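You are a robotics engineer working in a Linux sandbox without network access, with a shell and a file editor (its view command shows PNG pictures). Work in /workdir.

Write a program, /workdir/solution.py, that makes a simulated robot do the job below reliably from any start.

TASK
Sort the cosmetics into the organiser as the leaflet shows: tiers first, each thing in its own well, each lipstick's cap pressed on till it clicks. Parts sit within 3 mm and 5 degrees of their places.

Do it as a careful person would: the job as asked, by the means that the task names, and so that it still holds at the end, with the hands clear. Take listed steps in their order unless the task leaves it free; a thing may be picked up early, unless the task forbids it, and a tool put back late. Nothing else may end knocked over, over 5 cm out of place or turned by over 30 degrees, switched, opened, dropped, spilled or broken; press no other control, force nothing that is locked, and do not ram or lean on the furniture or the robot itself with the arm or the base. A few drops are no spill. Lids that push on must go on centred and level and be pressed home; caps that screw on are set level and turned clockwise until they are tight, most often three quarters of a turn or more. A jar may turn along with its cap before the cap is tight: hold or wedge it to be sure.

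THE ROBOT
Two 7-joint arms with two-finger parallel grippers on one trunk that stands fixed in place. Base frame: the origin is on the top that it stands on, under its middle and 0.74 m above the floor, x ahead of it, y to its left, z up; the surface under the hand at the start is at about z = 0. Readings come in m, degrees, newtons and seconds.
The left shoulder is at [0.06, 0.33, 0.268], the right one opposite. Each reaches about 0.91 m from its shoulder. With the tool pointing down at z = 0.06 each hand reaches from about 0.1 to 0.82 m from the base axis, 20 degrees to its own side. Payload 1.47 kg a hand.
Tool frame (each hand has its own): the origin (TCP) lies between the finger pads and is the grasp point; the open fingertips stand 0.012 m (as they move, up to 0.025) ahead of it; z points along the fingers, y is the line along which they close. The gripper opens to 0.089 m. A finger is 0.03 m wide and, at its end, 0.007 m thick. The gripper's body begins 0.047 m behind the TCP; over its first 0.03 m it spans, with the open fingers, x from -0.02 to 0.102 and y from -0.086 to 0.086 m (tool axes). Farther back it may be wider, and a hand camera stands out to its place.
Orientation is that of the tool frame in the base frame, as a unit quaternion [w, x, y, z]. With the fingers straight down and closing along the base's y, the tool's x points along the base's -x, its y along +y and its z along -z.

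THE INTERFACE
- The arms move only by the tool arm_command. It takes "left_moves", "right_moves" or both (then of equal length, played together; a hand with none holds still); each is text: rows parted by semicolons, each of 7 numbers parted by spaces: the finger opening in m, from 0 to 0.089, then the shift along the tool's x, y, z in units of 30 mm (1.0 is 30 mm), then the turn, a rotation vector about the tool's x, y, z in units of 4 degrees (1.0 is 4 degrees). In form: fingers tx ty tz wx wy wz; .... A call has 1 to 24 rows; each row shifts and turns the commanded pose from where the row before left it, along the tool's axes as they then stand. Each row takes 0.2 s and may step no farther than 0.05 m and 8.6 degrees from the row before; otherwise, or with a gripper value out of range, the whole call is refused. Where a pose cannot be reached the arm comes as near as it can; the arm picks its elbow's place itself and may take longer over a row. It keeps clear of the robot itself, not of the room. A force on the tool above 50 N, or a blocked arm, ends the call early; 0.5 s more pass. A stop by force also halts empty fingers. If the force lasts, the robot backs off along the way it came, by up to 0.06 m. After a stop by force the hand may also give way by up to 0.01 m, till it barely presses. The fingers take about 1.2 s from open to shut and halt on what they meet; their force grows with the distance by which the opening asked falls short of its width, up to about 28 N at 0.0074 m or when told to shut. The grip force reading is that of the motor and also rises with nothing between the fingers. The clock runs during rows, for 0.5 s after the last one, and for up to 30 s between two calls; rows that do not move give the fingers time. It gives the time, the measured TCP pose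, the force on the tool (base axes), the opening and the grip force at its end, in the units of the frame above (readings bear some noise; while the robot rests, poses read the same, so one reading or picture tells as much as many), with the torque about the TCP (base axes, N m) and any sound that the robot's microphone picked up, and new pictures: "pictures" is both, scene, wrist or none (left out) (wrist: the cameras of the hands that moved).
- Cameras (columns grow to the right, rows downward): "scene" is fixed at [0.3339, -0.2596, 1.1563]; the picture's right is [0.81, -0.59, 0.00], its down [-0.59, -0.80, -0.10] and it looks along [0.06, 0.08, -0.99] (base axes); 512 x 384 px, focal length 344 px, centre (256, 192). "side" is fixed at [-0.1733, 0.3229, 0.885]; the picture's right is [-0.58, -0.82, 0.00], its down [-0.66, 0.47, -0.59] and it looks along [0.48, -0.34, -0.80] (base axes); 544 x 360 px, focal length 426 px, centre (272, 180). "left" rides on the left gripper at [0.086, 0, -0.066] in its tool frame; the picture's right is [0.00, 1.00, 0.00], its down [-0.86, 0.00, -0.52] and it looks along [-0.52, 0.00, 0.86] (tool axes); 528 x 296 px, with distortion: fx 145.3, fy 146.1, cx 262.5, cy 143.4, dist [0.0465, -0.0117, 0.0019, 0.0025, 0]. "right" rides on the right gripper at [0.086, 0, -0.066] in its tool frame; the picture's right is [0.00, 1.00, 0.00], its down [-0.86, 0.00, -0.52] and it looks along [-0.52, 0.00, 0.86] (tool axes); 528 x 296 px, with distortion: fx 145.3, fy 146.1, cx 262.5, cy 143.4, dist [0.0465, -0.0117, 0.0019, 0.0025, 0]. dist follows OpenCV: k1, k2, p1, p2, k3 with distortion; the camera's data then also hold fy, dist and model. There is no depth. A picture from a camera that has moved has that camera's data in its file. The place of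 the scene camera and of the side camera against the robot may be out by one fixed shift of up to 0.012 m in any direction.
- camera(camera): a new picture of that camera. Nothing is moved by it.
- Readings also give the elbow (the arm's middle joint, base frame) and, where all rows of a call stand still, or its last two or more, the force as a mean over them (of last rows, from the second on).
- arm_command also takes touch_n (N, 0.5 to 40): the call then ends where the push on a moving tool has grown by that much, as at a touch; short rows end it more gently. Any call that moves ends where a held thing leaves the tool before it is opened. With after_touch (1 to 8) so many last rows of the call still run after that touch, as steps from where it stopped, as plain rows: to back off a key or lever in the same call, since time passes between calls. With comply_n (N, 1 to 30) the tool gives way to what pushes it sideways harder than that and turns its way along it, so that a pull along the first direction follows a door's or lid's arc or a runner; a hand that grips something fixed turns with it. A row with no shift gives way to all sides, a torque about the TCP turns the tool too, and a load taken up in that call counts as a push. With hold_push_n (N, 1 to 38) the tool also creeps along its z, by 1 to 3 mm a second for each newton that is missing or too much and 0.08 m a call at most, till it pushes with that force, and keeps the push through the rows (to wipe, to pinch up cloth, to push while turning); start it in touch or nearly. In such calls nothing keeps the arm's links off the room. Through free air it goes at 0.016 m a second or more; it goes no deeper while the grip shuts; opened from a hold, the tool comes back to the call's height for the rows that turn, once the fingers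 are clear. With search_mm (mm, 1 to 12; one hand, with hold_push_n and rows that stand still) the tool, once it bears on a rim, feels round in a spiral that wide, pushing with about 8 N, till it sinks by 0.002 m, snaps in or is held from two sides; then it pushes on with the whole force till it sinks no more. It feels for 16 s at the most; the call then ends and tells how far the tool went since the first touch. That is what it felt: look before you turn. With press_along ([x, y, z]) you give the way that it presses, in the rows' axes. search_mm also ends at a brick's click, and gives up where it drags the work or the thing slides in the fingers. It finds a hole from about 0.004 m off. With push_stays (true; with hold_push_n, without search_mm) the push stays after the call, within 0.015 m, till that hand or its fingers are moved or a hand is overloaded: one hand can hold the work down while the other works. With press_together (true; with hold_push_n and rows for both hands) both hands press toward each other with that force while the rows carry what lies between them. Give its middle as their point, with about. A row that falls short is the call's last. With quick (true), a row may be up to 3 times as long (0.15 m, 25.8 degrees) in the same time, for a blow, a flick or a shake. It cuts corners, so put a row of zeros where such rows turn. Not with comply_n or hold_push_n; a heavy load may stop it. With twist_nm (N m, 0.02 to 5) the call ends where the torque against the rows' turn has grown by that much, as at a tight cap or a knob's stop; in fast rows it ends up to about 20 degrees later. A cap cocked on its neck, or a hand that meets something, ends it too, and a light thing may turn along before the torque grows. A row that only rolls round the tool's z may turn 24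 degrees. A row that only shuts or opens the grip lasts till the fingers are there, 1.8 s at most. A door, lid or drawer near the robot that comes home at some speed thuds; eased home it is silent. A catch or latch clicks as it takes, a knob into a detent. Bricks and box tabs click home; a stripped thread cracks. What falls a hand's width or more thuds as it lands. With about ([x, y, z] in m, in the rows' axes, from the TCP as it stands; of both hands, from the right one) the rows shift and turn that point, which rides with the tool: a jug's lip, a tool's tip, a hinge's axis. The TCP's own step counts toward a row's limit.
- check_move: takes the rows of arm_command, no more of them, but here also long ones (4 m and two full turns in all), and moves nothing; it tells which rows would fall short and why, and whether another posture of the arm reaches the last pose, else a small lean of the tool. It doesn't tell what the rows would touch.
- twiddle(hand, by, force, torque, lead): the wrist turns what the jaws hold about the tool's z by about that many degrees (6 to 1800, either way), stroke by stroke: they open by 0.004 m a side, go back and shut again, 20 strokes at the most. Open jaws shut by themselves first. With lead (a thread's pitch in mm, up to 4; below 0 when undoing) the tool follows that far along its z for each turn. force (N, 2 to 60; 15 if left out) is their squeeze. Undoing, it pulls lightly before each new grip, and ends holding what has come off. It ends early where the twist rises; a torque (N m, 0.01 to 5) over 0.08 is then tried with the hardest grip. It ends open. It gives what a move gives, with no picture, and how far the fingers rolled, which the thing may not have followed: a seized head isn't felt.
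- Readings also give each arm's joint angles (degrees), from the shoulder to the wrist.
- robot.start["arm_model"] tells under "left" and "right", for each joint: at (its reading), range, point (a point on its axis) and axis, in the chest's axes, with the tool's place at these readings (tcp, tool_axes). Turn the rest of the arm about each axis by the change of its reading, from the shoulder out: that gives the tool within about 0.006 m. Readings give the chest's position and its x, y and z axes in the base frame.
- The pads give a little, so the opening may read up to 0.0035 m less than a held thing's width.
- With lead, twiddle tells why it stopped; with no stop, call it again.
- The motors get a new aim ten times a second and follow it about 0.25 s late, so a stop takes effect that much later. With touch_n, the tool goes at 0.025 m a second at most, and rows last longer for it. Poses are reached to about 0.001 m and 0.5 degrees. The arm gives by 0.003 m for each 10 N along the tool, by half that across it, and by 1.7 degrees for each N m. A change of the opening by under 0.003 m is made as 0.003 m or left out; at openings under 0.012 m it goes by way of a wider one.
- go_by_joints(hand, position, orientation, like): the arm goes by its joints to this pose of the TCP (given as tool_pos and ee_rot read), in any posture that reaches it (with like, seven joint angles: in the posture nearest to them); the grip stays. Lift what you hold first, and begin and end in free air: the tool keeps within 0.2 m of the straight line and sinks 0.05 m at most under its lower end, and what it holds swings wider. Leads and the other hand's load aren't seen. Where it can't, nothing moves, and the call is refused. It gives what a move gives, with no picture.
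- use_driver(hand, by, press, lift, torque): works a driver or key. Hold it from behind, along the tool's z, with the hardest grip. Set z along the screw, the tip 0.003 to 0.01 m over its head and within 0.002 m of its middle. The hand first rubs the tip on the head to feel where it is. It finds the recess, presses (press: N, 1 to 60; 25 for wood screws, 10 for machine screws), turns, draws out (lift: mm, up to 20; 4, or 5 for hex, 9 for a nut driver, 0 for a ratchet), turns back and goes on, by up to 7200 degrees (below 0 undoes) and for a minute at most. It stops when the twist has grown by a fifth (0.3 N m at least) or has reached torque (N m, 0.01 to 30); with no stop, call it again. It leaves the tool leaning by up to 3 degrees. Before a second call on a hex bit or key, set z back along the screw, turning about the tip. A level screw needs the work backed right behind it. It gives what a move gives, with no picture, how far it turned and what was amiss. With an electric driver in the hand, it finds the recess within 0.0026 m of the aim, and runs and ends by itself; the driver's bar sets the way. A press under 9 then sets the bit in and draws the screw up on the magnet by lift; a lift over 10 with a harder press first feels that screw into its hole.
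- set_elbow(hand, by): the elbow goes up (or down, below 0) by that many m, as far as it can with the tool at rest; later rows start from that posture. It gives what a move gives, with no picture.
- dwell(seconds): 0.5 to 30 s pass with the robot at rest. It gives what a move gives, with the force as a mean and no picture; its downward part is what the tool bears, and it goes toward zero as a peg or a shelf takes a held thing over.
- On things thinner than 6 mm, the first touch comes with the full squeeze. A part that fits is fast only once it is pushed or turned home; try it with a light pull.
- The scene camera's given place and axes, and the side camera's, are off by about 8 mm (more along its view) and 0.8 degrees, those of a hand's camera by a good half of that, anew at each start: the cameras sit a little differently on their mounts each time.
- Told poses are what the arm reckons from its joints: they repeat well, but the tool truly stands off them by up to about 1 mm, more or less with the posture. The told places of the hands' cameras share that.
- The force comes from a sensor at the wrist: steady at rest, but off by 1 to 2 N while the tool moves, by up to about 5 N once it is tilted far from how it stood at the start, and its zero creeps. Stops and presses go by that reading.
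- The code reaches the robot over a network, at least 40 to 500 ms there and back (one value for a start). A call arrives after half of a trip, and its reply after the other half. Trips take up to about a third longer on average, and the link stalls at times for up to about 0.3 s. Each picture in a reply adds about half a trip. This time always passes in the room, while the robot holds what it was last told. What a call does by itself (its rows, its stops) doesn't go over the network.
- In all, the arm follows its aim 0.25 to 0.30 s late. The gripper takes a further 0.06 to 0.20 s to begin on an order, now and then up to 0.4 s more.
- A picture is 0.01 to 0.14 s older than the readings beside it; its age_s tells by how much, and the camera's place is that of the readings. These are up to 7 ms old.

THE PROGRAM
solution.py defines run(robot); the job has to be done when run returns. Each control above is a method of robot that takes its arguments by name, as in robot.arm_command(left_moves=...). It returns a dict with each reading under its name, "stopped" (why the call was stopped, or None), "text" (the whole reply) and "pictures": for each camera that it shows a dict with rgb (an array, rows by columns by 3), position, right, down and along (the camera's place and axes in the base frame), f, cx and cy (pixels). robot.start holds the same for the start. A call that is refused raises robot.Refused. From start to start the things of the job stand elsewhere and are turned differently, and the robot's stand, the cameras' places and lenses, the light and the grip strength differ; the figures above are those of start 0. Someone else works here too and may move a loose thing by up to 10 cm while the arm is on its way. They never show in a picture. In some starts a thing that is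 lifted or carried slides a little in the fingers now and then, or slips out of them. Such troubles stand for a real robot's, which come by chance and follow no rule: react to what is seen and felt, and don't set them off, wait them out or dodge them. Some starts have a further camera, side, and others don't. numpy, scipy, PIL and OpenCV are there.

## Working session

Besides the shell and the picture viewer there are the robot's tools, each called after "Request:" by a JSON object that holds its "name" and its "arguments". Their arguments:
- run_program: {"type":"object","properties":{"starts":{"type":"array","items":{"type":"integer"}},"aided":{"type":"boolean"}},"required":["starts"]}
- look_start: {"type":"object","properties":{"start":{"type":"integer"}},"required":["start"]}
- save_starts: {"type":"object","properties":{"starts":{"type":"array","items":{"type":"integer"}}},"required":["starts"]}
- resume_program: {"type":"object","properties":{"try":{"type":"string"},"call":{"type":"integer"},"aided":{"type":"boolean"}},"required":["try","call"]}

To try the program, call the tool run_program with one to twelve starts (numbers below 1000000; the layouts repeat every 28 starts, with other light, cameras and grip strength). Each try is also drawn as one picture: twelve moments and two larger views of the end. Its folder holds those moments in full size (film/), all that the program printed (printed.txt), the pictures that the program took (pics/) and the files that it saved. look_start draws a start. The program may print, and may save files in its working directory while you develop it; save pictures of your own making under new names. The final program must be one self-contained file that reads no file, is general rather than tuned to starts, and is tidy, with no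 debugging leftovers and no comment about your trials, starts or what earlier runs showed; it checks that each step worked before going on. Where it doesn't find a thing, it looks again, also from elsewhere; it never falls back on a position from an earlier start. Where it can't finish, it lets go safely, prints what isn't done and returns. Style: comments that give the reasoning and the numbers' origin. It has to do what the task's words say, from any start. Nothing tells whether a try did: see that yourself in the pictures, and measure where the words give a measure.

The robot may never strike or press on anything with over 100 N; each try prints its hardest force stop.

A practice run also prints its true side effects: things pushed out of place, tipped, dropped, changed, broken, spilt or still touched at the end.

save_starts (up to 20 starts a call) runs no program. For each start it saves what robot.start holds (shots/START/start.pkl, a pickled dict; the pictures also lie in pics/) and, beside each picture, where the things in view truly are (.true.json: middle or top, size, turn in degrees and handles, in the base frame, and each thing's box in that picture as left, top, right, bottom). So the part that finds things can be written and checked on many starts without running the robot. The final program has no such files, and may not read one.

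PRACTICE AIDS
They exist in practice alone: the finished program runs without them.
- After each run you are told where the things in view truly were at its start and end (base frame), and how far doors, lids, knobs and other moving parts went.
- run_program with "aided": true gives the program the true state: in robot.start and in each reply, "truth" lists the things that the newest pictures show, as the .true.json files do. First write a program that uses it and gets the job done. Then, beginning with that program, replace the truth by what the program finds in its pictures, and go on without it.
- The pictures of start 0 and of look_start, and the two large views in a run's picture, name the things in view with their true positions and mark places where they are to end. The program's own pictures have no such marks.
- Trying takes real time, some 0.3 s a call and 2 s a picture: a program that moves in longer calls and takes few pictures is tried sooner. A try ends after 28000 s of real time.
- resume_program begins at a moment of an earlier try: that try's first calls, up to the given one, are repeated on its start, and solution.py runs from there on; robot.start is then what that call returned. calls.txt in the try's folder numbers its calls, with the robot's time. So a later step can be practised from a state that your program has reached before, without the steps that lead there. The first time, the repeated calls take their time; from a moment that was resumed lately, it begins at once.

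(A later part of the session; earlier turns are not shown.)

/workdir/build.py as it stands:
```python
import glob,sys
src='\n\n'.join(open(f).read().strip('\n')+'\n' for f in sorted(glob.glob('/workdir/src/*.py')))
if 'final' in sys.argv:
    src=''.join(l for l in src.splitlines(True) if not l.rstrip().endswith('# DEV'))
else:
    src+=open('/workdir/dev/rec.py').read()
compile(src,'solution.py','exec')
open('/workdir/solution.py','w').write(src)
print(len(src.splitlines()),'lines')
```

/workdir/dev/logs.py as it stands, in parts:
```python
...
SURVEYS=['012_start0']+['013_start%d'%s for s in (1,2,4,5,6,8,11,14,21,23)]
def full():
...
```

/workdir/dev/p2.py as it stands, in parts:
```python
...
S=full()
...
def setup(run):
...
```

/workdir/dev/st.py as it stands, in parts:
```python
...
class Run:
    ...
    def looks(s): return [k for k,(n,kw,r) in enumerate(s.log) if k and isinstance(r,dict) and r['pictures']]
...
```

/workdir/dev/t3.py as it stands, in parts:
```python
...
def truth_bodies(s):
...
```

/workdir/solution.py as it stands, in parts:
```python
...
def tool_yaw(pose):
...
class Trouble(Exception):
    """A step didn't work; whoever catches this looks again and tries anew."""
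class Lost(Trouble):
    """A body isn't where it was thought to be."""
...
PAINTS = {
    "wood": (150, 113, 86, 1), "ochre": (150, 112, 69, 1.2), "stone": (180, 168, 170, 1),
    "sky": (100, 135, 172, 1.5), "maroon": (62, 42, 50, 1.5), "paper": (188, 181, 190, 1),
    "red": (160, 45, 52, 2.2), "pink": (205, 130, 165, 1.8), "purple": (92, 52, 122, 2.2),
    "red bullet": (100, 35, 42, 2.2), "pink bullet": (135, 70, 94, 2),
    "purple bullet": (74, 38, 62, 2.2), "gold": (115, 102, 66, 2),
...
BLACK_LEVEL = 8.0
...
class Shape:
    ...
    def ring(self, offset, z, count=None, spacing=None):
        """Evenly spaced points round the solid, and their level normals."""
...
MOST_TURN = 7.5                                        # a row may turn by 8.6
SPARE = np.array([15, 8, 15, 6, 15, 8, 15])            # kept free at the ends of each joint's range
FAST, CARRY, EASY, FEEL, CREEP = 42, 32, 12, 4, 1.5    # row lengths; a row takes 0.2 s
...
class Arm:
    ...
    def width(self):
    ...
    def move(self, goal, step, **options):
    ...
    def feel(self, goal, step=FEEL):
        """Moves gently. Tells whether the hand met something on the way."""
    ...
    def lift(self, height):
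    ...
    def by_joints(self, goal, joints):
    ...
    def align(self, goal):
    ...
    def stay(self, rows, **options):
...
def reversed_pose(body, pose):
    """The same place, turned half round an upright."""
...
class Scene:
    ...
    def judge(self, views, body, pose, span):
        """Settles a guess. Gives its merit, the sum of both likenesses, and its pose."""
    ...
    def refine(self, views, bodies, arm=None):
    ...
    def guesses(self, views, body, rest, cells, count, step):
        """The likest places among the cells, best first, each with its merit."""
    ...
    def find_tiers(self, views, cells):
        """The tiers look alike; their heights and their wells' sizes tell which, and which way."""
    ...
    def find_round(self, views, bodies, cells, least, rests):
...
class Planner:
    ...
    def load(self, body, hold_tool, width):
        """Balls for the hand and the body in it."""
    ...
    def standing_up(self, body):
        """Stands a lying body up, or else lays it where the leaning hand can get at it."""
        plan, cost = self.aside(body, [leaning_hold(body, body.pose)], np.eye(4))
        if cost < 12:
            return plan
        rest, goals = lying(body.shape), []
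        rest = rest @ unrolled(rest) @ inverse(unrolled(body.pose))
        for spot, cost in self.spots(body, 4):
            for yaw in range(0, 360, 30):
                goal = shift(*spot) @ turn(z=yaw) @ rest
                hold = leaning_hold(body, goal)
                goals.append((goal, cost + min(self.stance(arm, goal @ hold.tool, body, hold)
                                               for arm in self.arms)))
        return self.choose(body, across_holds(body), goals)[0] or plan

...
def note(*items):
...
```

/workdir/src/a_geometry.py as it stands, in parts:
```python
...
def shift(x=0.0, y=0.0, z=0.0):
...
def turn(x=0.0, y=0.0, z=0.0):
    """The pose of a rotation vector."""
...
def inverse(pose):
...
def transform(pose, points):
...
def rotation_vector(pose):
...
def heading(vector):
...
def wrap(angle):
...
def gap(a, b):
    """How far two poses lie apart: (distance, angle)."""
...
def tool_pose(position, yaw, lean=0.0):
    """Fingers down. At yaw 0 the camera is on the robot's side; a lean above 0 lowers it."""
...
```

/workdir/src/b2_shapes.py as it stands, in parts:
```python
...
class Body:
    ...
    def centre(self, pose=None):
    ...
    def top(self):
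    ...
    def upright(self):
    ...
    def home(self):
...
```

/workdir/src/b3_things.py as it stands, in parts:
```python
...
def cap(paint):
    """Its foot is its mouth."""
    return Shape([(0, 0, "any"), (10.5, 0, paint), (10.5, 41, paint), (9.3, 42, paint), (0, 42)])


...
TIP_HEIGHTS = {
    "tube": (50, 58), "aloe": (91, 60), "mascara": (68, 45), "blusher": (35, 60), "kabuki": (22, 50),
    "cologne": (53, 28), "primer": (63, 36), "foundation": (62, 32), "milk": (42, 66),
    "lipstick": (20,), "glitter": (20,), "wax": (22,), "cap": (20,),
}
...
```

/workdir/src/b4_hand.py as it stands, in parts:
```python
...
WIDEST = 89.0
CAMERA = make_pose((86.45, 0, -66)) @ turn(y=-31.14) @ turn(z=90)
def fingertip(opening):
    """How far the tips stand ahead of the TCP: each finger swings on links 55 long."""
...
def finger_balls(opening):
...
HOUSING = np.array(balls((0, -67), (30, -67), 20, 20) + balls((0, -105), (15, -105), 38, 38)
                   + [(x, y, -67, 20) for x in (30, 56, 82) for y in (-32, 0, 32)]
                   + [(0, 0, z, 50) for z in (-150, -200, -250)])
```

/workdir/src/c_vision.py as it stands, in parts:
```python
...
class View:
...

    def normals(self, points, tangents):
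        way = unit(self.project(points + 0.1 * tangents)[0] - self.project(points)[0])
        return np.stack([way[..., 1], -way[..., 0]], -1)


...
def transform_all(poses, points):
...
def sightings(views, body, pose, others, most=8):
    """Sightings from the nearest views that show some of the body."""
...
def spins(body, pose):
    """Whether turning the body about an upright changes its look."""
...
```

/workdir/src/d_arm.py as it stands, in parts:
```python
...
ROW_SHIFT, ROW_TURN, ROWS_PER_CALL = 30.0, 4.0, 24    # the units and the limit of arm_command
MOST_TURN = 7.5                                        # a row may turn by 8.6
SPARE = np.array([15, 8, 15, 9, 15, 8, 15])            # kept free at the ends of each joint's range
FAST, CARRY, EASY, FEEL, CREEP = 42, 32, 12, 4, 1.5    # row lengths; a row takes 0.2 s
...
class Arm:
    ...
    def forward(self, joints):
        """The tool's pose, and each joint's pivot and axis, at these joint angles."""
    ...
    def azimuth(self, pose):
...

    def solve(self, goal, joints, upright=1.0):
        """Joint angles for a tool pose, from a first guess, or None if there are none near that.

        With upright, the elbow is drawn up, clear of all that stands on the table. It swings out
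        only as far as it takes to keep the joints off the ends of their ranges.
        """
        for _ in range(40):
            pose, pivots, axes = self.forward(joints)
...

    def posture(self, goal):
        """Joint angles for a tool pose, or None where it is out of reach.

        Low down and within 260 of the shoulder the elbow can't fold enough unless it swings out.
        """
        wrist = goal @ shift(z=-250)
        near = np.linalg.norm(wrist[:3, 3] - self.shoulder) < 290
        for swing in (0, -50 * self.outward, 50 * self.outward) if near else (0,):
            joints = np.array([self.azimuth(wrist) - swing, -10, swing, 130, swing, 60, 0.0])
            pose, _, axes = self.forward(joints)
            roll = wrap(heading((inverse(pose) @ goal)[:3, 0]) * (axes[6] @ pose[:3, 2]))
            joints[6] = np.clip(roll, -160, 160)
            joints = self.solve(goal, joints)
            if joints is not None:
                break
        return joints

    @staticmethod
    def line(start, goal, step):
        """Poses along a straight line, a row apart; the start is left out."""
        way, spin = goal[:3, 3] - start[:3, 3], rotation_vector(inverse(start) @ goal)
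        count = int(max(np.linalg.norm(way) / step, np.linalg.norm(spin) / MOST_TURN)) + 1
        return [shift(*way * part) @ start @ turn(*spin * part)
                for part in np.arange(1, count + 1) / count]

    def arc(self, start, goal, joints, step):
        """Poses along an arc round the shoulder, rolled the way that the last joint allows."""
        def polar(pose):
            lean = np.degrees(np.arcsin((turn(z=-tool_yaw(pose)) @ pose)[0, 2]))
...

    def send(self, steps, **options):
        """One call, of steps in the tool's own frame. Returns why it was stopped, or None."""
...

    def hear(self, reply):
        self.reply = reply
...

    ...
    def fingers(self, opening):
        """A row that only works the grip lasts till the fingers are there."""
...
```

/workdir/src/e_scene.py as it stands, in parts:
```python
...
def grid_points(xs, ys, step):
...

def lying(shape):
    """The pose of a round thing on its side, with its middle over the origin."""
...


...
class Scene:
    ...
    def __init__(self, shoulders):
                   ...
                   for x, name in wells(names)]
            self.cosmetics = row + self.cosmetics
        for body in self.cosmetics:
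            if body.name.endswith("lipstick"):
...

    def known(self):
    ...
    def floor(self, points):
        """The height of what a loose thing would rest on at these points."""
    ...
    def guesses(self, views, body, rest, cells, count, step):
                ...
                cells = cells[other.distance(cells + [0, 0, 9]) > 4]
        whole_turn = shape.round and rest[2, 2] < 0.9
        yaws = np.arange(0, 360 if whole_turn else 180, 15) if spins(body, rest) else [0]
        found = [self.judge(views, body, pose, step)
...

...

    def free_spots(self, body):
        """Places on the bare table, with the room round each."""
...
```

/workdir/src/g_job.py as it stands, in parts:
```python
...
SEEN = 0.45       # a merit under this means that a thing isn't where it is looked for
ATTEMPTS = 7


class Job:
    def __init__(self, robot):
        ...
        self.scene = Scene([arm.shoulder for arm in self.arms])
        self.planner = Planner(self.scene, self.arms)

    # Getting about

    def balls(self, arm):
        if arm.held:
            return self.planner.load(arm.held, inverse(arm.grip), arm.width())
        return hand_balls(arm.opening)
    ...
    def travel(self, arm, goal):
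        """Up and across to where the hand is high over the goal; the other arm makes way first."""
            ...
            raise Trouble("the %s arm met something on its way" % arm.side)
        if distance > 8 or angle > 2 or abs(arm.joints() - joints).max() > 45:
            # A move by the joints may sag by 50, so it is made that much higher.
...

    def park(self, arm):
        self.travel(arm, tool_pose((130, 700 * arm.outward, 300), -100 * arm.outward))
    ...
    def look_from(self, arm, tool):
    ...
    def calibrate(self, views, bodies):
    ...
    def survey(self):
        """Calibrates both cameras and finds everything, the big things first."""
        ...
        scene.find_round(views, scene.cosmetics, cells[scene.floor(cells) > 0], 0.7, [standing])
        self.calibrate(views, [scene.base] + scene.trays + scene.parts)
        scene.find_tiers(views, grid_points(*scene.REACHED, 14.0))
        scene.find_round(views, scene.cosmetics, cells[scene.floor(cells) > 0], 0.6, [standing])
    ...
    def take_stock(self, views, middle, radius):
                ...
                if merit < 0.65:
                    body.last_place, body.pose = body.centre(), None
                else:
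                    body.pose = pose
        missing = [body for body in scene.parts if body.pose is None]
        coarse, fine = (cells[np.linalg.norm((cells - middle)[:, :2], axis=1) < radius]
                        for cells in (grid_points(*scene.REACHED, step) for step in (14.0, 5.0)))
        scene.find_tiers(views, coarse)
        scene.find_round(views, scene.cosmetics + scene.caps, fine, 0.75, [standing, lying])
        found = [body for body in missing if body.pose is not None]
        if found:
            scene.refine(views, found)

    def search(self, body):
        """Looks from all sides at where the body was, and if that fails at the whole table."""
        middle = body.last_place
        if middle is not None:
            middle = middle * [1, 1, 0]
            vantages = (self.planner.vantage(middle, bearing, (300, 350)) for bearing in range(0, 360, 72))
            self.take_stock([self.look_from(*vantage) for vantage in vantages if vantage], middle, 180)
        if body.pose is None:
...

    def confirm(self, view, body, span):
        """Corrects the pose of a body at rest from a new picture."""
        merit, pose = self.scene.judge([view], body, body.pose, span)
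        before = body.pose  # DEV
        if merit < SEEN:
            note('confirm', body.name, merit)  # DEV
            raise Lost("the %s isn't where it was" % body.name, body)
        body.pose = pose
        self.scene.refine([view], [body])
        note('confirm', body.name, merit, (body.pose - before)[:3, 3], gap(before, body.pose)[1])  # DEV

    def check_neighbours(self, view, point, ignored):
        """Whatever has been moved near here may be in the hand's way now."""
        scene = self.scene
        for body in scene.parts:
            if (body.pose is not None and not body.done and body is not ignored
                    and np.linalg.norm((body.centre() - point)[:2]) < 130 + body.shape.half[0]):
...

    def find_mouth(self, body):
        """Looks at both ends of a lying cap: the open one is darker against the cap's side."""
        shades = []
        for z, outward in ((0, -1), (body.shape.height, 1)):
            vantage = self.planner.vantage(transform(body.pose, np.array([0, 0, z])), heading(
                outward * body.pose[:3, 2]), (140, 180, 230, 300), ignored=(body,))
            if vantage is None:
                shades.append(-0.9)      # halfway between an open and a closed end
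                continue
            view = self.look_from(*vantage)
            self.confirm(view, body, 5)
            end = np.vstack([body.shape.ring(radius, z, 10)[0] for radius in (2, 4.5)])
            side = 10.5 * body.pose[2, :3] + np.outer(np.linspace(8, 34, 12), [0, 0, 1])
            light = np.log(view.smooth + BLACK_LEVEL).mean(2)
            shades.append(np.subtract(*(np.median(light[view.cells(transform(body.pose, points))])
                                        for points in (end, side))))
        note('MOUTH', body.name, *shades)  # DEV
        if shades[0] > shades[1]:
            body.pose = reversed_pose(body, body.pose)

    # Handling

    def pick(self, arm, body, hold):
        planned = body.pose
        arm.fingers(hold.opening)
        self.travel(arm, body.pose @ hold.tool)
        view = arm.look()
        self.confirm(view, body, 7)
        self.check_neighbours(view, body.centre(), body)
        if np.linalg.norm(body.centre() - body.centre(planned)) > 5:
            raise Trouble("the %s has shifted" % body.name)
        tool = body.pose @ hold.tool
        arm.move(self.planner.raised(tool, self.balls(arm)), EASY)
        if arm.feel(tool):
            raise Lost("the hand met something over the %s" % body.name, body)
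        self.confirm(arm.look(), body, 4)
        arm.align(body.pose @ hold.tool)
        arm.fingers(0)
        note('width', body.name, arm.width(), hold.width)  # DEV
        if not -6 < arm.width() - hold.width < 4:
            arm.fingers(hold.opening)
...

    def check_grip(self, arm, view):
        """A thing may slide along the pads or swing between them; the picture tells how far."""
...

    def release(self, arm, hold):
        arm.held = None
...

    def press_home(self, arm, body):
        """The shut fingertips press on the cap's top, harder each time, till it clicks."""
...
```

View /workdir/tmp/a.png

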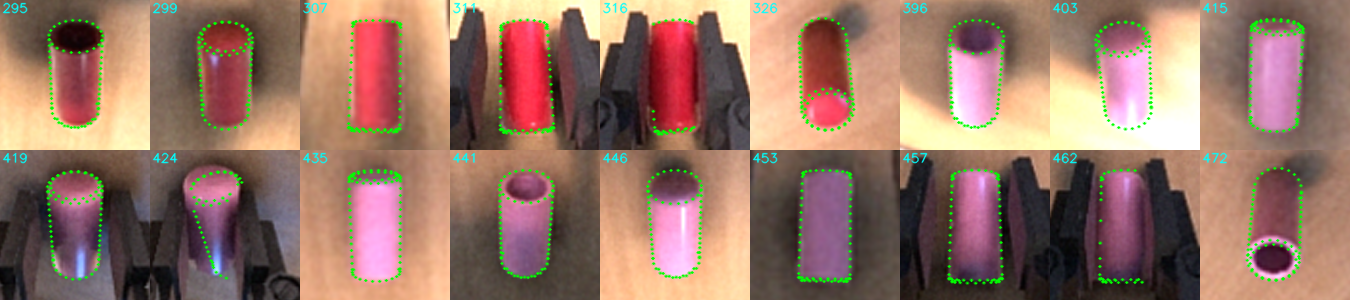

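```bash
cd /workdir && cat > src/f_plan.py <<'EOF'
# ---------------------------------------------------------------------------------------------
# Choosing how to hold a thing
# ---------------------------------------------------------------------------------------------

PAD_LENGTH, PAD_HALF_WIDTH = 36.0, 15.5
LEAST_PLAY, MOST_PLAY = 2.5, 6.0     # between an open finger and the thing
LEAN = 35.0      # a lying thing is taken 55 off the upright, and stood up at 35 the other way


class Hold:
    """A way to hold a body, given by the pose of the fingertips in the body's frame."""

    def __init__(self, body, tips, cost=0.0):
        points = transform(inverse(tips), body.shape.skin)
        points = abs(points[points[:, 2] < 2])
        on_pads = (points[:, 0] < PAD_HALF_WIDTH) & (points[:, 2] < PAD_LENGTH)
        self.width = 2 * np.max(points[on_pads, 1], initial=0)
        self.span = 2 * np.max(points[:, 1], initial=0)      # what the open fingers have to pass
        self.tool, self.cost = tips @ shift(z=-fingertip(self.width)), cost


def upright_holds(body):
    """From above. A lean gets the wrist away from the shoulder, or the hand from a tall thing."""
    if body.shape.round:
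        heights = TIP_HEIGHTS.get(body.name) or TIP_HEIGHTS[body.name.split()[-1]]
        places = [((0, 0, z), 1.5 * rank) for rank, z in enumerate(heights)]
    else:         # a tier is taken by its top 11, which stands over its neighbour's
        places = [((x, 0, body.shape.height - 11), abs(x) / 15) for x in (0, -30, 30, -60, 60)]
    yaws = range(0, 360, 180 if spins(body, np.eye(4)) else 15)
    return [Hold(body, shift(z=PAD_HALF_WIDTH * np.sin(np.radians(abs(lean))))
                 @ tool_pose(place, yaw, lean), cost + abs(lean) / 6)
            for lean in (0, -18, 18) for place, cost in places for yaw in yaws]


def unrolled(pose):
    """The turn about a lying body's own axis that points its x down."""
    return turn(z=heading(-pose[2, :2]))


def across_holds(body):
    """From above, across a lying body or else by its ends; the tips stay 3 over the floor."""
    middle = body.shape.height / 2
    depth = min((lying(body.shape) @ shift(z=middle))[2, 3] - 3, 12)
    return [Hold(body, unrolled(body.pose) @ shift(depth, 0, middle) @ turn(y=90) @ turn(z=yaw),
                 yaw % 180 / 45) for yaw in range(0, 360, 90 if middle < 30 else 180)]


def leaning_hold(body, frame):
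    """Slanting, from the end that the frame's z points to; its x is down when the body lies.

    The tips' lower corners stay 3 over the floor both when it lies and when it stands.
    """
    rise = 15.5 - (lying(body.shape) @ shift(z=19))[2, 3]
    return Hold(body, frame @ tool_pose((-max(rise, 0), 0, 19), 0, LEAN))


def hand_balls(opening):
    return np.r_[finger_balls(opening), HOUSING]


def loaded_balls(body, grip, width):
    hull = transform(grip, body.shape.hull)
    return np.r_[hand_balls(width), np.c_[hull, np.zeros(len(hull))]]


class Planner:
    """Weighs tool poses by the room round the hand and by how well the arm reaches them."""

    def __init__(self, scene, arms):
        self.scene, self.arms = scene, arms
        self.working = arms[0]       # the other arm waits out of the way

    def room(self, poses, balls, ignored):
        """The least distance from the balls, at any of the poses, to anything on the table."""
        points = transform_all(np.array(poses), balls[:, :3]).reshape(-1, 3)
        radii, least = np.tile(balls[:, 3], len(poses)), 99.0
        for body in self.scene.known():
            if body not in ignored:
                near = np.linalg.norm(points - body.centre(), axis=1) < body.shape.reach + radii + 20
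                least = np.min(body.distance(points[near]) - radii[near], initial=least)
        return least

    def raised(self, pose, balls, held=None):
        """The pose over this one at which the balls pass over all that stands on the table."""
        tops = [body.top() for body in self.scene.parts if body.pose is not None and body is not held]
        # The tallest thing, 116 high, may stand anywhere if someone has moved it.
        lowest = (transform(pose, balls[:, :3])[:, 2] - balls[:, 3]).min()
        return shift(z=max(max(tops + [116]) + 18 - lowest, 0)) @ pose

    def finger_room(self, tool, body, hold, under):
        """The room for the hand, opened as little as will do, on its way down to this pose."""
        opening = hold.span + 2 * LEAST_PLAY
        balls = hand_balls(opening)
        balls[:-len(HOUSING), 2] += 0.5 * (fingertip(hold.width) - fingertip(opening))
        # The tips work 2 or 3 over the floor on purpose, so what is under them isn't counted.
        return self.room([shift(z=z) @ tool for z in (4, 25, 50, 80, 120)], balls, (body, under))

    def opening(self, tool, body, hold, under=None):
        """Shares the room evenly between the inside and the outside of the fingers."""
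        play = (self.finger_room(tool, body, hold, under) + LEAST_PLAY) / 2
        return hold.span + 2 * np.clip(play, LEAST_PLAY, MOST_PLAY)

    def stance(self, arm, tool, body, hold, under=None):
        """The cost of working on the body at this tool pose, coming down from above."""
        if (np.linalg.norm(tool[:2, 3] - arm.shoulder[:2]) > 860
                or (transform(tool, HOUSING[:, :3])[:, 2] - HOUSING[:, 3]).min() < 8):
            return np.inf
        room = self.finger_room(tool, body, hold, under)
        low = arm.posture(tool) if room > 1.2 else None
        high = None if low is None else arm.posture(
            self.raised(tool, loaded_balls(body, inverse(hold.tool), hold.width), body))
        if high is None:
            return np.inf
        foot = (tool @ inverse(hold.tool))[:3, 3] + [0, 0, 20]
        sight = np.linspace(foot, transform(tool, CAMERA[:3, 3]), 16)
        hidden = self.room([np.eye(4)], np.c_[sight, np.full(16, 6)], (body, under)) < 0
        spare = np.min([np.minimum(q - arm.limits[:, 0], arm.limits[:, 1] - q) for q in (low, high)], 0)
        return (max(0, 10 - room) ** 2 / 8 + 1.5 * hidden + abs(low[[2, 4]]).sum() / 60
                + np.maximum(0, 25 - spare).sum() / 10)

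    def choose(self, body, holds, goals, arms=None, under=None, in_hand=False):
        """The cheapest arm, hold and goal, and their cost. Goals come as (pose, cost)."""
        costs, best, least = {}, None, np.inf

        def stance(arm, pose, hold, under):
            key = arm, round(hold.span), (np.round(pose @ hold.tool, 1) + 0.0).tobytes()
            if key not in costs:
                costs[key] = self.stance(arm, pose @ hold.tool, body, hold, under)
            return costs[key]

        goals = sorted(goals, key=lambda goal: goal[1])
        for hold, arm in itertools.product(holds, arms or self.arms):
            cost = hold.cost + (arm is not self.working)
            if cost < least and not in_hand:
                cost += stance(arm, body.pose, hold, None)
            for goal, extra in goals:
                if cost + extra >= least:
                    break
                total = cost + extra + stance(arm, goal, hold, under)
                if total < least:
                    best, least = (arm, hold, goal), total
        return best, least

    def homeward(self, body):
        """Into its place, with the label to the front if the fingers have room for that."""
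        turns = [0] if not body.shape.round else range(0, 360, 180 if body.shape.crimp else 15)
        goals = [(body.home() @ turn(z=yaw), 4.0 * (yaw > 0 and body not in self.scene.caps))
                 for yaw in turns]
        return self.choose(body, upright_holds(body), goals, under=body.holder)

    def spots(self, body, count):
        """The best free spots, with their cost: roomy, near the base, not close to a shoulder."""
        spots, room = self.scene.free_spots(body)
        reach = np.min([np.linalg.norm(spots[:, :2] - arm.shoulder[:2], axis=1) for arm in self.arms], 0)
        costs = (np.maximum(0, 110 - room) / 10 + np.maximum(0, 300 - reach) / 30
                 + np.linalg.norm(spots - self.scene.base.centre(), axis=1) / 150)
        chosen = []
        while len(chosen) < count and len(spots):
            k = costs.argmin()
            chosen.append((spots[k], costs[k]))
            apart = np.linalg.norm(spots - spots[k], axis=1) > 100
            spots, costs = spots[apart], costs[apart]
        return chosen

    def resting_poses(self, body, rest):
        """Poses on the free spots at which the body itself has room, with their cost."""
        skin = np.c_[body.shape.hull, np.zeros(len(body.shape.hull))]
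        goals = [(shift(*spot) @ turn(z=yaw) @ rest, cost) for spot, cost in self.spots(body, 5)
                 for yaw in range(0, 360, 30)]
        return [goal for goal in goals if self.room([goal[0]], skin, (body,)) > 20
                and self.scene.clutter_distance(transform(goal[0], body.shape.hull)).min() > 20]

    def aside(self, body, holds, rest, **options):
        return self.choose(body, holds, self.resting_poses(body, rest), **options)

    def relay(self, body):
        """To a spot from where it can be taken home, by the other arm or with another hold."""
        place, goals = body.pose, []
        for spot, cost in self.spots(body, 3):
            for yaw in range(0, 360, 360 if body.shape.round else 45):
                body.pose = shift(*spot) @ turn(z=yaw)
                skin = np.c_[body.shape.hull, np.zeros(len(body.shape.hull))]
                if self.room([body.pose], skin, (body,)) > 20:
                    cost = cost + self.homeward(body)[1]
                    goals += [(body.pose @ turn(z=yaw), cost)
                              for yaw in range(0, 360, 30 if body.shape.round else 360)]
        body.pose = place
        return self.choose(body, upright_holds(body), goals)

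    def laying(self, body, holds, roll):
        """Lays the body where the leaning hand can get at its top; roll's x is to point down."""
        rest, hold = lying(body.shape), leaning_hold(body, roll)
        goals = [(goal, cost + min(self.stance(arm, goal @ hold.tool, body, hold) for arm in self.arms))
                 for goal, cost in self.resting_poses(body, rest @ unrolled(rest) @ inverse(roll))]
        return self.choose(body, holds, goals)

    def righting(self, body):
        """The next move toward standing: upside down it is laid over, lying it is stood up."""
        if body.pose[2, 2] < -0.9:
            rolls = [turn(z=yaw) for yaw in range(0, 360, 180 if body.shape.crimp else 30)]
            holds = [leaning_hold(body, roll @ shift(z=body.shape.height) @ turn(x=180)) for roll in rolls]
            k = np.argmin([min(self.stance(arm, body.pose @ hold.tool, body, hold) for arm in self.arms)
                           for hold in holds])
            return self.laying(body, [holds[k]], rolls[k])
        roll = unrolled(body.pose)
        direct = self.aside(body, [leaning_hold(body, roll)], np.eye(4))
        if direct[1] < 12:
            return direct
        return min(self.laying(body, across_holds(body), roll), direct, key=lambda plan: not plan[0])

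    def vantage(self, point, bearing, slope, distances, target=None):
        """An arm and a tool pose whose camera looks down on the point from this bearing."""
        arms, balls = sorted(self.arms, key=lambda arm: arm is not self.working), hand_balls(WIDEST)
        for distance, arm, swing, aside in itertools.product(
                distances, arms, (0, 20, -20), (0, 60, -60)):
            eye = point + distance * (turn(z=bearing + swing) @ turn(y=-slope))[:3, 0]
            tool = tool_pose(eye, bearing + swing + aside + 180) @ shift(*-CAMERA[:3, 3])
            sight = np.c_[np.linspace(point, eye, 24)[2:], np.full(22, 4)]
            if (self.room([shift(z=z) @ tool for z in (0, 40, 80)], balls, ()) > 8
                    and (target is None or self.room([np.eye(4)], sight, (target,)) > 0)
                    and all(arm.posture(pose) is not None for pose in (tool, self.raised(tool, balls)))):
                return arm, tool
        return None
EOF
python3 - <<'EOF'
p='src/d_arm.py';s=open(p).read()
a=s.index('    def solve(self');b=s.index('    @staticmethod')
s=s[:a]+'''    def posture(self, goal):
        """Joint angles for a tool pose, or None where it is out of reach.

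        The elbow is kept high, clear of all that stands on the table. It swings out only as far
        as it takes to keep the last joint off the end of its range.
        """
        wrist = goal @ shift(z=-250)
        joints = np.array([self.azimuth(wrist) * self.axes[0, 2], -10, 0, 130, 0, 60, 0.0])
        pose, _, axes = self.forward(joints)
        roll = wrap(heading((inverse(pose) @ goal)[:3, 0]) * (axes[6] @ pose[:3, 2]))
        joints[6] = np.clip(roll, -160, 160)
        for _ in range(30):
            pose, pivots, axes = self.forward(joints)
            miss = np.r_[goal[:3, 3] - pose[:3, 3], 5 * rotation_vector(goal @ inverse(pose))]
            slopes = np.r_[np.radians(np.cross(axes, pose[:3, 3] - pivots)).T, 5 * axes.T]
            excess = joints - np.clip(joints, self.limits[:, 0] + SPARE, self.limits[:, 1] - SPARE)
            pull = np.array([0, 0, 0.004, 0, 0.002, 0, 0]) + 0.05 * (excess != 0)
            away = np.where(excess != 0, excess, joints)
            step = np.linalg.lstsq(np.r_[slopes, np.diag(pull), 0.003 * np.eye(7)],
                                   np.r_[miss, -pull * away, np.zeros(7)], rcond=None)[0]
            joints = np.clip(joints + step * min(1, 20 / (abs(step).max() + 1e-9)),
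                             self.limits[:, 0] + 5, self.limits[:, 1] - 5)
            if abs(step).max() < 0.3:
                break
        distance, angle = gap(self.forward(joints)[0], goal)
        return joints if distance < 0.5 and angle < 0.2 else None

'''+s[b:]
s=s.replace("SPARE = np.array([15, 8, 15, 9, 15, 8, 15])","SPARE = np.array([15, 8, 15, 6, 15, 8, 15])")
a=s.index('    def send(');b=s.index('    def hear(')
s=s[:a]+'''    def rows(self, steps):
        return {self.side + "_moves": ";".join(" ".join("%.5f" % value for value in (
            self.opening / 1000, *step[:3, 3] / ROW_SHIFT, *rotation_vector(step) / ROW_TURN))
            for step in steps)}

    def reaches(self, goal):
        """Whether the robot expects to get there in a line, from the posture that it has."""
        return "short" not in self.robot.check_move(**self.rows([inverse(self.pose()) @ goal]))["text"]

    def send(self, steps, **options):
        """One call, of steps in the tool's own frame. Returns why it was stopped, or None."""
        self.hear(self.robot.arm_command(**self.rows(steps), **options))
        return self.reply["stopped"]

'''+s[b:]
open(p,'w').write(s)

p='src/e_scene.py';s=open(p).read()
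s=s.replace('''def lying(shape):''','''def upside_down(shape):
    return shift(z=shape.height) @ turn(x=180)


def lying(shape):''')
s=s.replace("        whole_turn = shape.round and rest[2, 2] < 0.9\n","        whole_turn = shape.round and abs(rest[2, 2]) < 0.9\n")
s=s.replace("            self.cosmetics = row + self.cosmetics\n","            # Short things go first, since the hand has to come lowest for them.\n            self.cosmetics = sorted(row, key=lambda body: body.shape.height) + self.cosmetics\n")
a=s.index('    def free_spots(')
s=s[:a]+'''    def clutter_distance(self, points):
        return np.min(np.linalg.norm(points[:, None, :2] - self.clutter[:, :2], axis=2), 1, initial=999)

    def free_spots(self, body):
        """Places on the bare table, with the room round each."""
        spots = grid_points((170, 590), (-720, 570), 30.0)
        room = np.min([other.distance(spots + [0, 0, 10]) for other in self.known() if other is not body]
                      + [self.clutter_distance(spots)], axis=0)
        free = (room > 50) & (self.floor(spots) == 0)
        return spots[free], room[free]
'''
open(p,'w').write(s)
p='src/b3_things.py';s=open(p).read()
s=s.replace("(10.5, 41, paint), (9.3, 42, paint)","(10.5, 40.5, paint), (9, 42, paint)")
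open(p,'w').write(s)
EOF
cat > dev/p1.py <<'EOF'
# offline: plans for whole job on surveyed layouts
from p2 import *
import time
def play(job,sc,pl,verbose=5):
    out=[]
    def do(b,plan,c,tag):
        if plan is None: out.append('%s %sNONE'%(b.name,tag));return
        a,h,g=plan;pl.working=a;b.pose=g;lean=np.degrees(np.arccos(-h.tool[2,2]))
        if c>verbose or tag=='RELAY ' or (not tag and lean>1): out.append('%s%s %s%.0f%s'%(tag,b.name[:3]+b.name[-1],a.side[0],c,'L' if not tag and lean>1 else ''))
    for b in sc.parts:
        if b is sc.cosmetics[0]:
            for c in sc.caps:
                for k in range(3):
                    if c.pose is not None and not c.upright():
                        v=[pl.vantage(S.transform(c.pose,np.array([0,0,z])),S.heading(o*c.pose[:3,2]),38,(150,190,240,300),c) for z,o in((0,-1),(42,1))]
                        p,cc=pl.righting(c)
                        do(c,p,cc if p and p[2][2,2]>.9 else cc-4,'up%s'%''.join('' if x else '-' for x in v))
        if b.pose is None:
            b.pose=b.home();b.done=True;continue
        for k in range(2):
            plan,c=pl.homeward(b)
            if plan: do(b,plan,c,'');break
            do(b,*pl.relay(b),'RELAY ')
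        else: b.pose=b.home()
        b.done=True
    return out
if __name__=='__main__':
  for run in SURVEYS[int(sys.argv[1])::int(sys.argv[2])]:
    job,sc,pl=setup(run);t=time.time();T=__import__('t3').truth_bodies(int(run.split('start')[1]))
    for b in sc.parts:
        if b.pose is None and b not in sc.caps:
            for p in T.get(b.name) or T.get(b.name.split()[-1]) or []:
                if all(o.pose is None or np.linalg.norm((o.pose-p)[:2,3])>15 for o in sc.parts): b.pose=p;break
    out=play(job,sc,pl)
    print(run[9:],'%.0fs'%(time.time()-t),' | '.join(out),flush=True)
EOF
cd dev && export OMP_NUM_THREADS=1 && (timeout 560 python3 p1.py 0 2 > ../tmp/o0 2>&1 & timeout 560 python3 p1.py 1 2 > ../tmp/o1 2>&1; wait); cat ../tmp/o0 ../tmp/o1
```

```text
0 13s waxx l5
2 15s red cap upNONE | red cap upNONE | red cap upNONE | waxx l9L | redp l4L
5 16s glir l4L | waxx r5
8 19s glir l5L | waxx l10 | purp r4L
14 19s uppurp r7 | glir l5L | waxx r5 | purk r9L
23 17s lowr r6 | red cap upNONE | red cap upNONE | red cap upNONE | waxx r11L | purk l8L | red cap RELAY NONE | red cap RELAY NONE
1 15s uppinp r6 | waxx r5 | pink l4L
4 15s waxx l9L
6 15s 
11 16s uppurp r5 | glir l5L | waxx l6 | pink r6
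21 23s lowr r8L | midr r10L | waxx l8L | red cap RELAY NONE | red cap RELAY NONE | purp r5L
```

```bash
cd /workdir && python3 - <<'EOF'
p='src/f_plan.py';s=open(p).read()
a=s.index('def across_holds(body):');b=s.index('def leaning_hold')
s=s[:a]+'''def across_holds(body):
    """From above, across a lying body or else by its ends; the tips stay 3 over the floor."""
    middle, centre, holds = body.shape.height / 2, body.centre(), []
    depth = min((lying(body.shape) @ shift(z=middle))[2, 3] - 3, 12)
    for lean, yaw in itertools.product((0, -25, 25, -45), range(0, 360, 90 if middle < 30 else 180)):
        slant = np.sin(np.radians(lean))
        tips = tool_pose(centre, heading(body.pose[:3, 2]) + yaw, lean) @ shift(x=-10 * slant)
        tips[2, 3] = centre[2] - depth + PAD_HALF_WIDTH * abs(slant)
        holds.append(Hold(body, inverse(body.pose) @ tips, yaw % 180 / 45 + abs(lean) / 8))
    return holds


'''+s[b:]
a=s.index('    def spots(self');b=s.index('    def resting_poses')
s=s[:a]+'''    def spots(self, body, count):
        """For each arm, the best free spots with their cost: roomy, handy and near the base."""
        spots, room = self.scene.free_spots(body)
        chosen = []
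        for arm in self.arms:
            reach = np.linalg.norm(spots[:, :2] - arm.shoulder[:2], axis=1)
            costs = (np.maximum(0, 110 - room) / 10 + np.maximum(0, abs(reach - 450) - 150) / 20
                     + np.linalg.norm(spots - self.scene.base.centre(), axis=1) / 150)
            for _ in range(count):
                if costs.min(initial=np.inf) < np.inf:
                    chosen.append((spots[costs.argmin()], costs.min()))
                    costs[np.linalg.norm(spots - chosen[-1][0], axis=1) < 100] = np.inf
        return chosen

'''+s[b:]
s=s.replace("self.spots(body, 5)","self.spots(body, 4)").replace("self.spots(body, 3)","self.spots(body, 2)")
open(p,'w').write(s)
EOF
cd dev && export OMP_NUM_THREADS=1 && (timeout 560 python3 p1.py 0 2 > ../tmp/o0 2>&1 & timeout 560 python3 p1.py 1 2 > ../tmp/o1 2>&1; wait); cat ../tmp/o0 ../tmp/o1
```

```text
0 14s waxx l5
2 13s upredp l6 | waxx l9L
5 18s glir l4L | waxx r5
8 20s glir l5L | waxx l10 | purp r4L
14 21s uppurp r7 | glir l5L | waxx r5 | purk r9L
23 18s lowr r6 | waxx r11L | purk l8L
1 14s uppinp r6 | waxx r5 | pink l4L
4 17s waxx l9L
6 16s 
11 16s uppurp r5 | glir l5L | waxx l6 | pink r6
21 19s lowr r8L | midr r10L | upredp l6 | uppinp l6 | uppurp l6 | waxx l8L
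```

```bash
cd /workdir && python3 - <<'EOF'
p='src/g_job.py';s=open(p).read()
def between(s,a,b,new):
    i=s.index(a);j=s.index(b,i);return s[:i]+new+s[j:]
s=s.replace("return self.planner.load(arm.held, inverse(arm.grip), arm.width())","return loaded_balls(arm.held, arm.grip, arm.width())")
s=between(s,"        if distance > 8 or angle > 2","    def park(",'''        if distance > 8 or angle > 2 or abs(arm.joints() - joints).max() > 80 or not arm.reaches(goal):
            # The elbow has strayed. A move by the joints may sag by 50, so it is made that high.
            note('BY JOINTS', arm.joints(), joints)  # DEV
            high = shift(z=55) @ path[-1]
            arm.lift(55)
            arm.by_joints(path[-1] if arm.posture(high) is None else high, joints)
            if not arm.reaches(goal):
                raise Trouble("the %s arm can't come down there" % arm.side)
        if gap(arm.pose(), ends[1])[0] > 3:
            arm.move(ends[1], EASY)

    def come_down(self, arm, tool):
        """From over the pose to it, gently. Tells whether the way was free."""
        arm.move(self.planner.raised(tool, self.balls(arm), arm.held), EASY)
        return not arm.feel(tool)

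''')
s=s.replace('''        self.calibrate(views, [scene.base] + scene.trays + scene.parts)
        scene.find_tiers''','''        self.calibrate(views, [scene.base] + scene.trays + scene.parts)
        scene.find_tiers''')
s=s.replace("        for arm in self.arms:\n            own = [view for view in views if view.arm is arm]\n            self.scene.refine","        for arm in self.arms[::-1]:\n            own = [view for view in views if view.arm is arm]\n            self.scene.refine")
s=between(s,"        missing = [body for body in scene.parts if body.pose is None]\n        coarse","    def search(",'''        missing = [body for body in scene.parts if body.pose is None]
        for body in missing:
            if body.holder is scene.base or body.holder.done:
                merit, pose = scene.judge(views, body, body.home(), 2)
                note('at home?', body.name, merit)  # DEV
                if merit > 0.75:
                    body.pose, body.done = pose, True
        coarse, fine = (cells[np.linalg.norm((cells - middle)[:, :2], axis=1) < radius]
                        for cells in (grid_points(*scene.REACHED, step) for step in (14.0, 5.0)))
        scene.find_tiers(views, coarse)
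        scene.find_round(views, scene.cosmetics + scene.caps, fine, 0.7, [standing, lying, upside_down])
        found = [body for body in missing if body.pose is not None]
        if found:
            scene.refine(views, found)

''')
s=s.replace("self.planner.vantage(middle, bearing, (300, 350)) for bearing in range(0, 360, 72))","self.planner.vantage(middle, bearing, 58, (290, 350))\n                        for bearing in range(0, 360, 72))")
s=between(s,"    def confirm(","    def check_neighbours",'''    def confirm(self, view, body, span):
        """Corrects the pose of a body at rest from a new picture, if that shows enough of it."""
        seen = sightings([view], body, body.pose, self.scene.known())
        if not seen or len(seen[0].points) < (15 if body.shape.round else 70):
            note('unseen', body.name)  # DEV
            return
        merit, pose = self.scene.judge([view], body, body.pose, span)
        before = body.pose  # DEV
        if merit < SEEN:
            note('confirm', body.name, merit)  # DEV
            raise Lost("the %s isn't where it was" % body.name, body)
        body.pose = pose
        self.scene.refine([view], [body])
        note('confirm', body.name, merit, (body.pose - before)[:2, 3], gap(before, body.pose)[1])  # DEV

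''')
s=between(s,"    def find_mouth(","    def check_grip(",'''    def find_mouth(self, body):
        """Looks low at both ends of a lying cap; the open one is mostly the darker."""
        shades = []
        for z, outward in ((0, -1), (body.shape.height, 1)):
            vantage = self.planner.vantage(transform(body.pose, np.array([0, 0, z])), heading(
                outward * body.pose[:3, 2]), 38, (150, 190, 240, 300), body)
            if vantage is None:
                shades.append(-0.9)      # halfway between an open and a closed end
                continue
            view = self.look_from(*vantage)
            self.confirm(view, body, 5)
            up = body.pose[2, :3]
            end = body.shape.ring(2.5, z, 12)[0] + 2.5 * up
            side = 10.5 * up + np.outer(np.linspace(8, 34, 12), [0, 0, 1])
            shades.append(view.light(transform(body.pose, end)) - view.light(transform(body.pose, side)))
        note('MOUTH', body.name, *shades)  # DEV
        if shades[0] > shades[1]:
            body.pose = reversed_pose(body, body.pose)

    def check_way_up(self, view, body):
        """Settles which end of a standing cap is up: its top is lit as the table is, its bore not."""
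        foot = shift(*body.centre()[:2], body.centre()[2] - body.shape.height / 2)
        top, table = (view.light(transform(foot, body.shape.ring(radius, z, 24)[0]))
                      for radius, z in ((3, body.shape.height), (34, 0)))
        paint, wood = (np.log(np.add(PAINTS[name][:3], BLACK_LEVEL)).mean()
                       for name in (body.shape.paints[-1], "wood"))
        note('WAY UP', body.name, top - table - paint + wood)  # DEV
        body.pose = foot @ (upside_down if top - table < paint - wood - 0.6 else standing)(body.shape)

    # Handling

    def pick(self, arm, body, hold):
        planned, planner = body.pose, self.planner
        planner.tried.append((arm, planned @ hold.tool))
        arm.fingers(planner.opening(planned @ hold.tool, body, hold))
        self.travel(arm, planned @ hold.tool)
        view = arm.look()
        self.confirm(view, body, 7)
        self.check_neighbours(view, body.centre(), body)
        if np.linalg.norm(body.centre() - body.centre(planned)) > 5:
            raise Trouble("the %s has shifted" % body.name)
        if not self.come_down(arm, body.pose @ hold.tool):
            raise Lost("the hand met something over the %s" % body.name, body)
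        self.confirm(arm.look(), body, 3)
        arm.align(body.pose @ hold.tool)
        opening = arm.opening
        arm.fingers(0)
        note('width', body.name, arm.width(), hold.width, opening)  # DEV
        if not -6 < arm.width() - hold.width < 4:
            arm.fingers(opening)
            raise Lost("the fingers didn't close on the %s" % body.name, body)
        # The pads have centred and squared it; what it is out by along them stays.
        off = inverse(arm.pose()) @ body.pose @ hold.tool
        arm.grip = shift(off[0, 3], 0, off[2, 3]) @ turn(y=rotation_vector(off)[1]) @ inverse(hold.tool)
        arm.held, arm.held_width = body, arm.width()
        planner.tried.pop()

''')
s=between(s,"    def release(","    def press_home(",'''    def release(self, arm, hold, under=None):
        body, arm.held = arm.held, None
        arm.fingers(self.planner.opening(arm.pose(), body, hold, under))
        self.rise(arm)

    def set_down(self, arm, hold, goal):
        """Onto the table, by touch."""
        body = arm.held
        self.travel(arm, goal @ inverse(arm.grip))
        self.check_grip(arm, arm.look())
        tool = goal @ inverse(arm.grip)
        if not self.come_down(arm, shift(z=8) @ tool) and (body.pose - goal)[2, 3] > 15:
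            self.scene.clutter = np.r_[self.scene.clutter, [goal[:3, 3]]]
            raise Trouble("something is in the way of the %s" % body.name)
        arm.feel(shift(z=-8) @ tool, CREEP)
        note('down', body.name, (body.pose - goal)[:3, 3])  # DEV
        body.pose = goal
        self.release(arm, hold)

    def insert(self, arm, hold, goal):
        """Into its holder: lined up by sight just over the rim, then lowered by touch."""
        body, holder = arm.held, arm.held.holder
        seat = inverse(holder.pose) @ goal
        depth = holder.shape.height - seat[2, 3]

        def tool(height):
            return shift(z=height) @ holder.pose @ seat @ inverse(arm.grip)

        def left_to_go():
            return (arm.pose() - tool(0))[2, 3]

        def look(span):
            view = arm.look()
            self.check_grip(arm, view)
            self.confirm(view, holder, span)

        self.planner.tried.append((arm, tool(0)))
        self.travel(arm, tool(0))
        look(4)
        if not self.come_down(arm, tool(depth + 8)):
            raise Trouble("something is in the way of the %s" % body.name)
        for _ in range(2):
            look(2)
            arm.align(tool(depth + 4))
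            arm.feel(tool(-5), CREEP)
            note('insert', body.name, (body.pose - holder.pose @ seat)[:3, 3])  # DEV
            if left_to_go() > depth / 3:
                arm.stay(6, hold_push_n=8, search_mm=5)
                note('SEARCH', (body.pose - holder.pose @ seat)[:3, 3], arm.reply['stopped'][30:80])  # DEV
            if left_to_go() < depth / 3:
                body.pose = holder.pose @ seat
                self.release(arm, hold, holder)
                self.planner.tried.pop()
                return
            arm.lift(depth + 10 - left_to_go())
        raise Trouble("the %s doesn't go into its place" % body.name)

''')
s=s[:s.index("    def press_home(")]+'''    def press_home(self, body):
        """The shut fingertips press on the cap's top, harder each time, till it clicks."""
        top = body.shape.height
        holds = [Hold(body, tool_pose((0, 0, top), yaw, lean), abs(lean) / 3)
                 for lean in (0, -10, 10) for yaw in range(0, 360, 15)]
        plan = self.planner.choose(body, holds, [(body.pose, 0)], under=body.holder, in_hand=True)[0]
        if plan is None:
            raise Trouble("the fingers can't get at the %s" % body.name)
        arm, hold, _ = plan
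        arm.fingers(30)
        self.travel(arm, body.pose @ hold.tool)
        self.confirm(arm.look(), body, 3)
        tool = body.pose @ hold.tool @ shift(z=fingertip(hold.width) - fingertip(0))
        arm.fingers(0)
        arm.clicks = 0
        self.come_down(arm, shift(z=10) @ tool)
        arm.feel(shift(z=-4) @ tool, CREEP)
        for force in (14, 22, 30, 37):
            if not arm.clicks:
                arm.stay(6, hold_push_n=force)
                note('press', force, (arm.pose() - tool)[:3, 3])  # DEV
        self.rise(arm)
        if not arm.clicks:
            raise Trouble("the %s hasn't clicked" % body.name)
        self.clicked.add(body)

    def clear_hand(self):
        """After any trouble: the hand comes up, and what it holds goes down on a free spot."""
        arm = self.planner.working
        self.rise(arm)
        if arm.held:
            body = arm.held
            hold = Hold(body, inverse(arm.grip) @ shift(z=fingertip(arm.width())))
            rests = [np.eye(4), lying(body.shape) @ unrolled(lying(body.shape)) @ inverse(unrolled(body.pose))]
            plan = self.planner.aside(body, [hold], rests[not body.upright()], arms=[arm], in_hand=True)[0]
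            if plan:
                self.set_down(arm, hold, plan[2])
            else:
                arm.feel(shift(z=-200) @ arm.pose())
                self.release(arm, hold)
                raise Lost("the %s was put down where it was" % body.name, body)

    def shift_over(self, body, plan):
        if plan is None:
            raise Trouble("the fingers can't get at the %s" % body.name)
        arm, hold, goal = plan
        note('PLAN over', body.name, arm.side, goal[:3, 3], goal[2, 2])  # DEV
        self.pick(arm, body, hold)
        self.set_down(arm, hold, goal)
        if body in self.scene.caps and body.upright():
            self.look_at_top(body)
        else:
            self.confirm(arm.look(), body, 5)

    def look_at_top(self, body):
        vantage = self.planner.vantage(body.centre(), self.planner.camera_bearing(), 66, (220, 280), body)
        if vantage is None:
            raise Trouble("the top of the %s can't be seen" % body.name)
        view = self.look_from(*vantage)
        ways = [body.pose, body.pose @ upside_down(body.shape)]
        body.pose = max((self.scene.judge([view], body, pose, 5) for pose in ways), key=lambda way: way[0])[1]
        self.confirm(view, body, 2)
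        self.check_way_up(view, body)
        self.ends_known.add(body)

    def put_home(self, body):
        plan, cost = self.planner.homeward(body)
        if plan is None:        # no one arm and hold suit both places, so it goes by way of a third
            self.shift_over(body, self.planner.relay(body)[0])
            return
        arm, hold, goal = plan
        note('PLAN home', body.name, arm.side, cost, hold.tool[:3, 3], hold.tool[2, 2], tool_yaw(inverse(body.home()) @ goal @ hold.tool), heading((inverse(body.home()) @ goal)[:3, 0]))  # DEV
        self.pick(arm, body, hold)
        self.insert(arm, hold, goal)
        view = arm.look()
        self.confirm(view, body.holder, 2)
        self.confirm(view, body, 4)
        note('HOME', body.name, (body.pose - body.home())[:3, 3])  # DEV
        if np.linalg.norm((body.pose - body.home())[:3, 3]) > 3:
            raise Lost("the %s doesn't sit in its place" % body.name, body)
        body.done = True

    def next_step(self, body):
        if body.done:
            self.press_home(body)
        elif body in self.scene.caps and body not in self.ends_known:
            if abs(body.pose[2, 2]) > 0.9:
                self.look_at_top(body)
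            else:
                self.find_mouth(body)
                self.ends_known.add(body)
        elif body.upright():
            self.put_home(body)
        else:
            self.shift_over(body, self.planner.righting(body)[0])

    def ready(self, body):
        return body.upright() and (body.done or body in self.ends_known)

    def finished(self, body):
        return body.done and (body in self.clicked or body not in self.scene.caps)

    def work_on(self, body, enough):
        """Takes one step after another with the body, whichever its state calls for."""
        troubles = 0
        for _ in range(MOST_STEPS):
            try:
                self.clear_hand()
                for other in self.scene.parts:
                    if other.pose is None and (other is body or other.last_place is not None):
                        self.search(other)
                if enough(body) or troubles > MOST_TROUBLES:
                    return
                self.next_step(body)
            except Trouble as trouble:
                print(trouble)
                note('TROUBLE', trouble)  # DEV
                troubles += 1
                if isinstance(trouble, Lost) and trouble.body in self.scene.parts:
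                    self.forget(trouble.body)
                if troubles > MOST_TROUBLES and not self.planner.working.held:
                    return

    def forget(self, body):
        body.last_place, body.pose, body.done = body.centre(), None, False
        self.ends_known.discard(body)

    def sort(self):
        scene = self.scene
        self.survey()
        for body in scene.parts:
            if body is scene.cosmetics[0]:
                # The caps lie behind the organiser, where its tall back row would be in the way.
                for loose in scene.caps:
                    self.work_on(loose, self.ready)
            if body.holder is scene.base or body.holder.done:
                self.work_on(body, self.finished)

    def finish(self):
        for step in (self.clear_hand, lambda: self.park(self.planner.working)):
            try:
                step()
            except Trouble as trouble:
                print(trouble)


def run(robot):
    job = Job(robot)
    try:
        job.sort()
    except Trouble as trouble:
        print(trouble)
    job.finish()
    undone = [body.name for body in job.scene.parts if not job.finished(body)]
    print("not done: " + ", ".join(undone) if undone else "all is in its place")
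'''
s=s.replace("ATTEMPTS = 7\n","MOST_STEPS, MOST_TROUBLES = 20, 5      # with any one body\n")
s=s.replace("        self.planner = Planner(self.scene, self.arms)\n","        self.planner = Planner(self.scene, self.arms)\n        self.ends_known, self.clicked = set(), set()     # caps: which end is open; pressed home\n")
s=s.replace("                    body.last_place, body.pose = body.centre(), None\n","                    self.forget(body)\n")
open(p,'w').write(s)

p='src/f_plan.py';s=open(p).read()
s=s.replace("        self.working = arms[0]       # the other arm waits out of the way\n","        self.working = arms[0]       # the other arm waits out of the way\n        self.tried = []              # arms and tool poses that have come to nothing\n")
s=s.replace("        return (max(0, 10 - room) ** 2 / 8 + 1.5 * hidden + abs(low[[2, 4]]).sum() / 60\n                + np.maximum(0, 25 - spare).sum() / 10)",
"        failures = sum(other is arm and np.less(gap(pose, tool), (8, 20)).all() for other, pose in self.tried)\n        return (max(0, 10 - room) ** 2 / 8 + 1.5 * hidden + abs(low[[2, 4]]).sum() / 60\n                + np.maximum(0, 25 - spare).sum() / 10 + 3 * failures)")
s=s.replace("    def vantage(self","    def camera_bearing(self):\n        return heading(self.working.pose()[:3, 0])\n\n    def vantage(self")
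open(p,'w').write(s)
p='src/c_vision.py';s=open(p).read()
s=s.replace("    def normals(self, points, tangents):",'''    def light(self, points):
        """The median brightness at the points, as a logarithm."""
        return np.median(np.log((self.smooth[self.cells(points)] + BLACK_LEVEL)).mean(1))

    def normals(self, points, tangents):''')
open(p,'w').write(s)
EOF
python3 build.py && python3 -m pyflakes solution.py 2>&1 | head; cd dev; cat > q6.py <<'EOF'
from st import *
R=Run('015_start0');job=R.job(69);sc=job.scene
V=[R.view(k,job)[0] for k in R.looks() if k<=69]
b=sc.by['pink cap'];print([(round(m,2),b.centre(p)) for m,p in sc.guesses(V,b,S.lying(b.shape),S.grid_points(*sc.REACHED,5.),3,5)])
EOF
OMP_NUM_THREADS=1 python3 q6.py
```

```text
1933 lines
python3.13: No module named pyflakes
[(np.float64(0.82), array([366.88, 384.24,  10.5 ])), (np.float64(0.81), array([425.21, 384.45,  10.5 ])), (np.float64(0.68), array([428.79, 478.94,  10.5 ]))]
```

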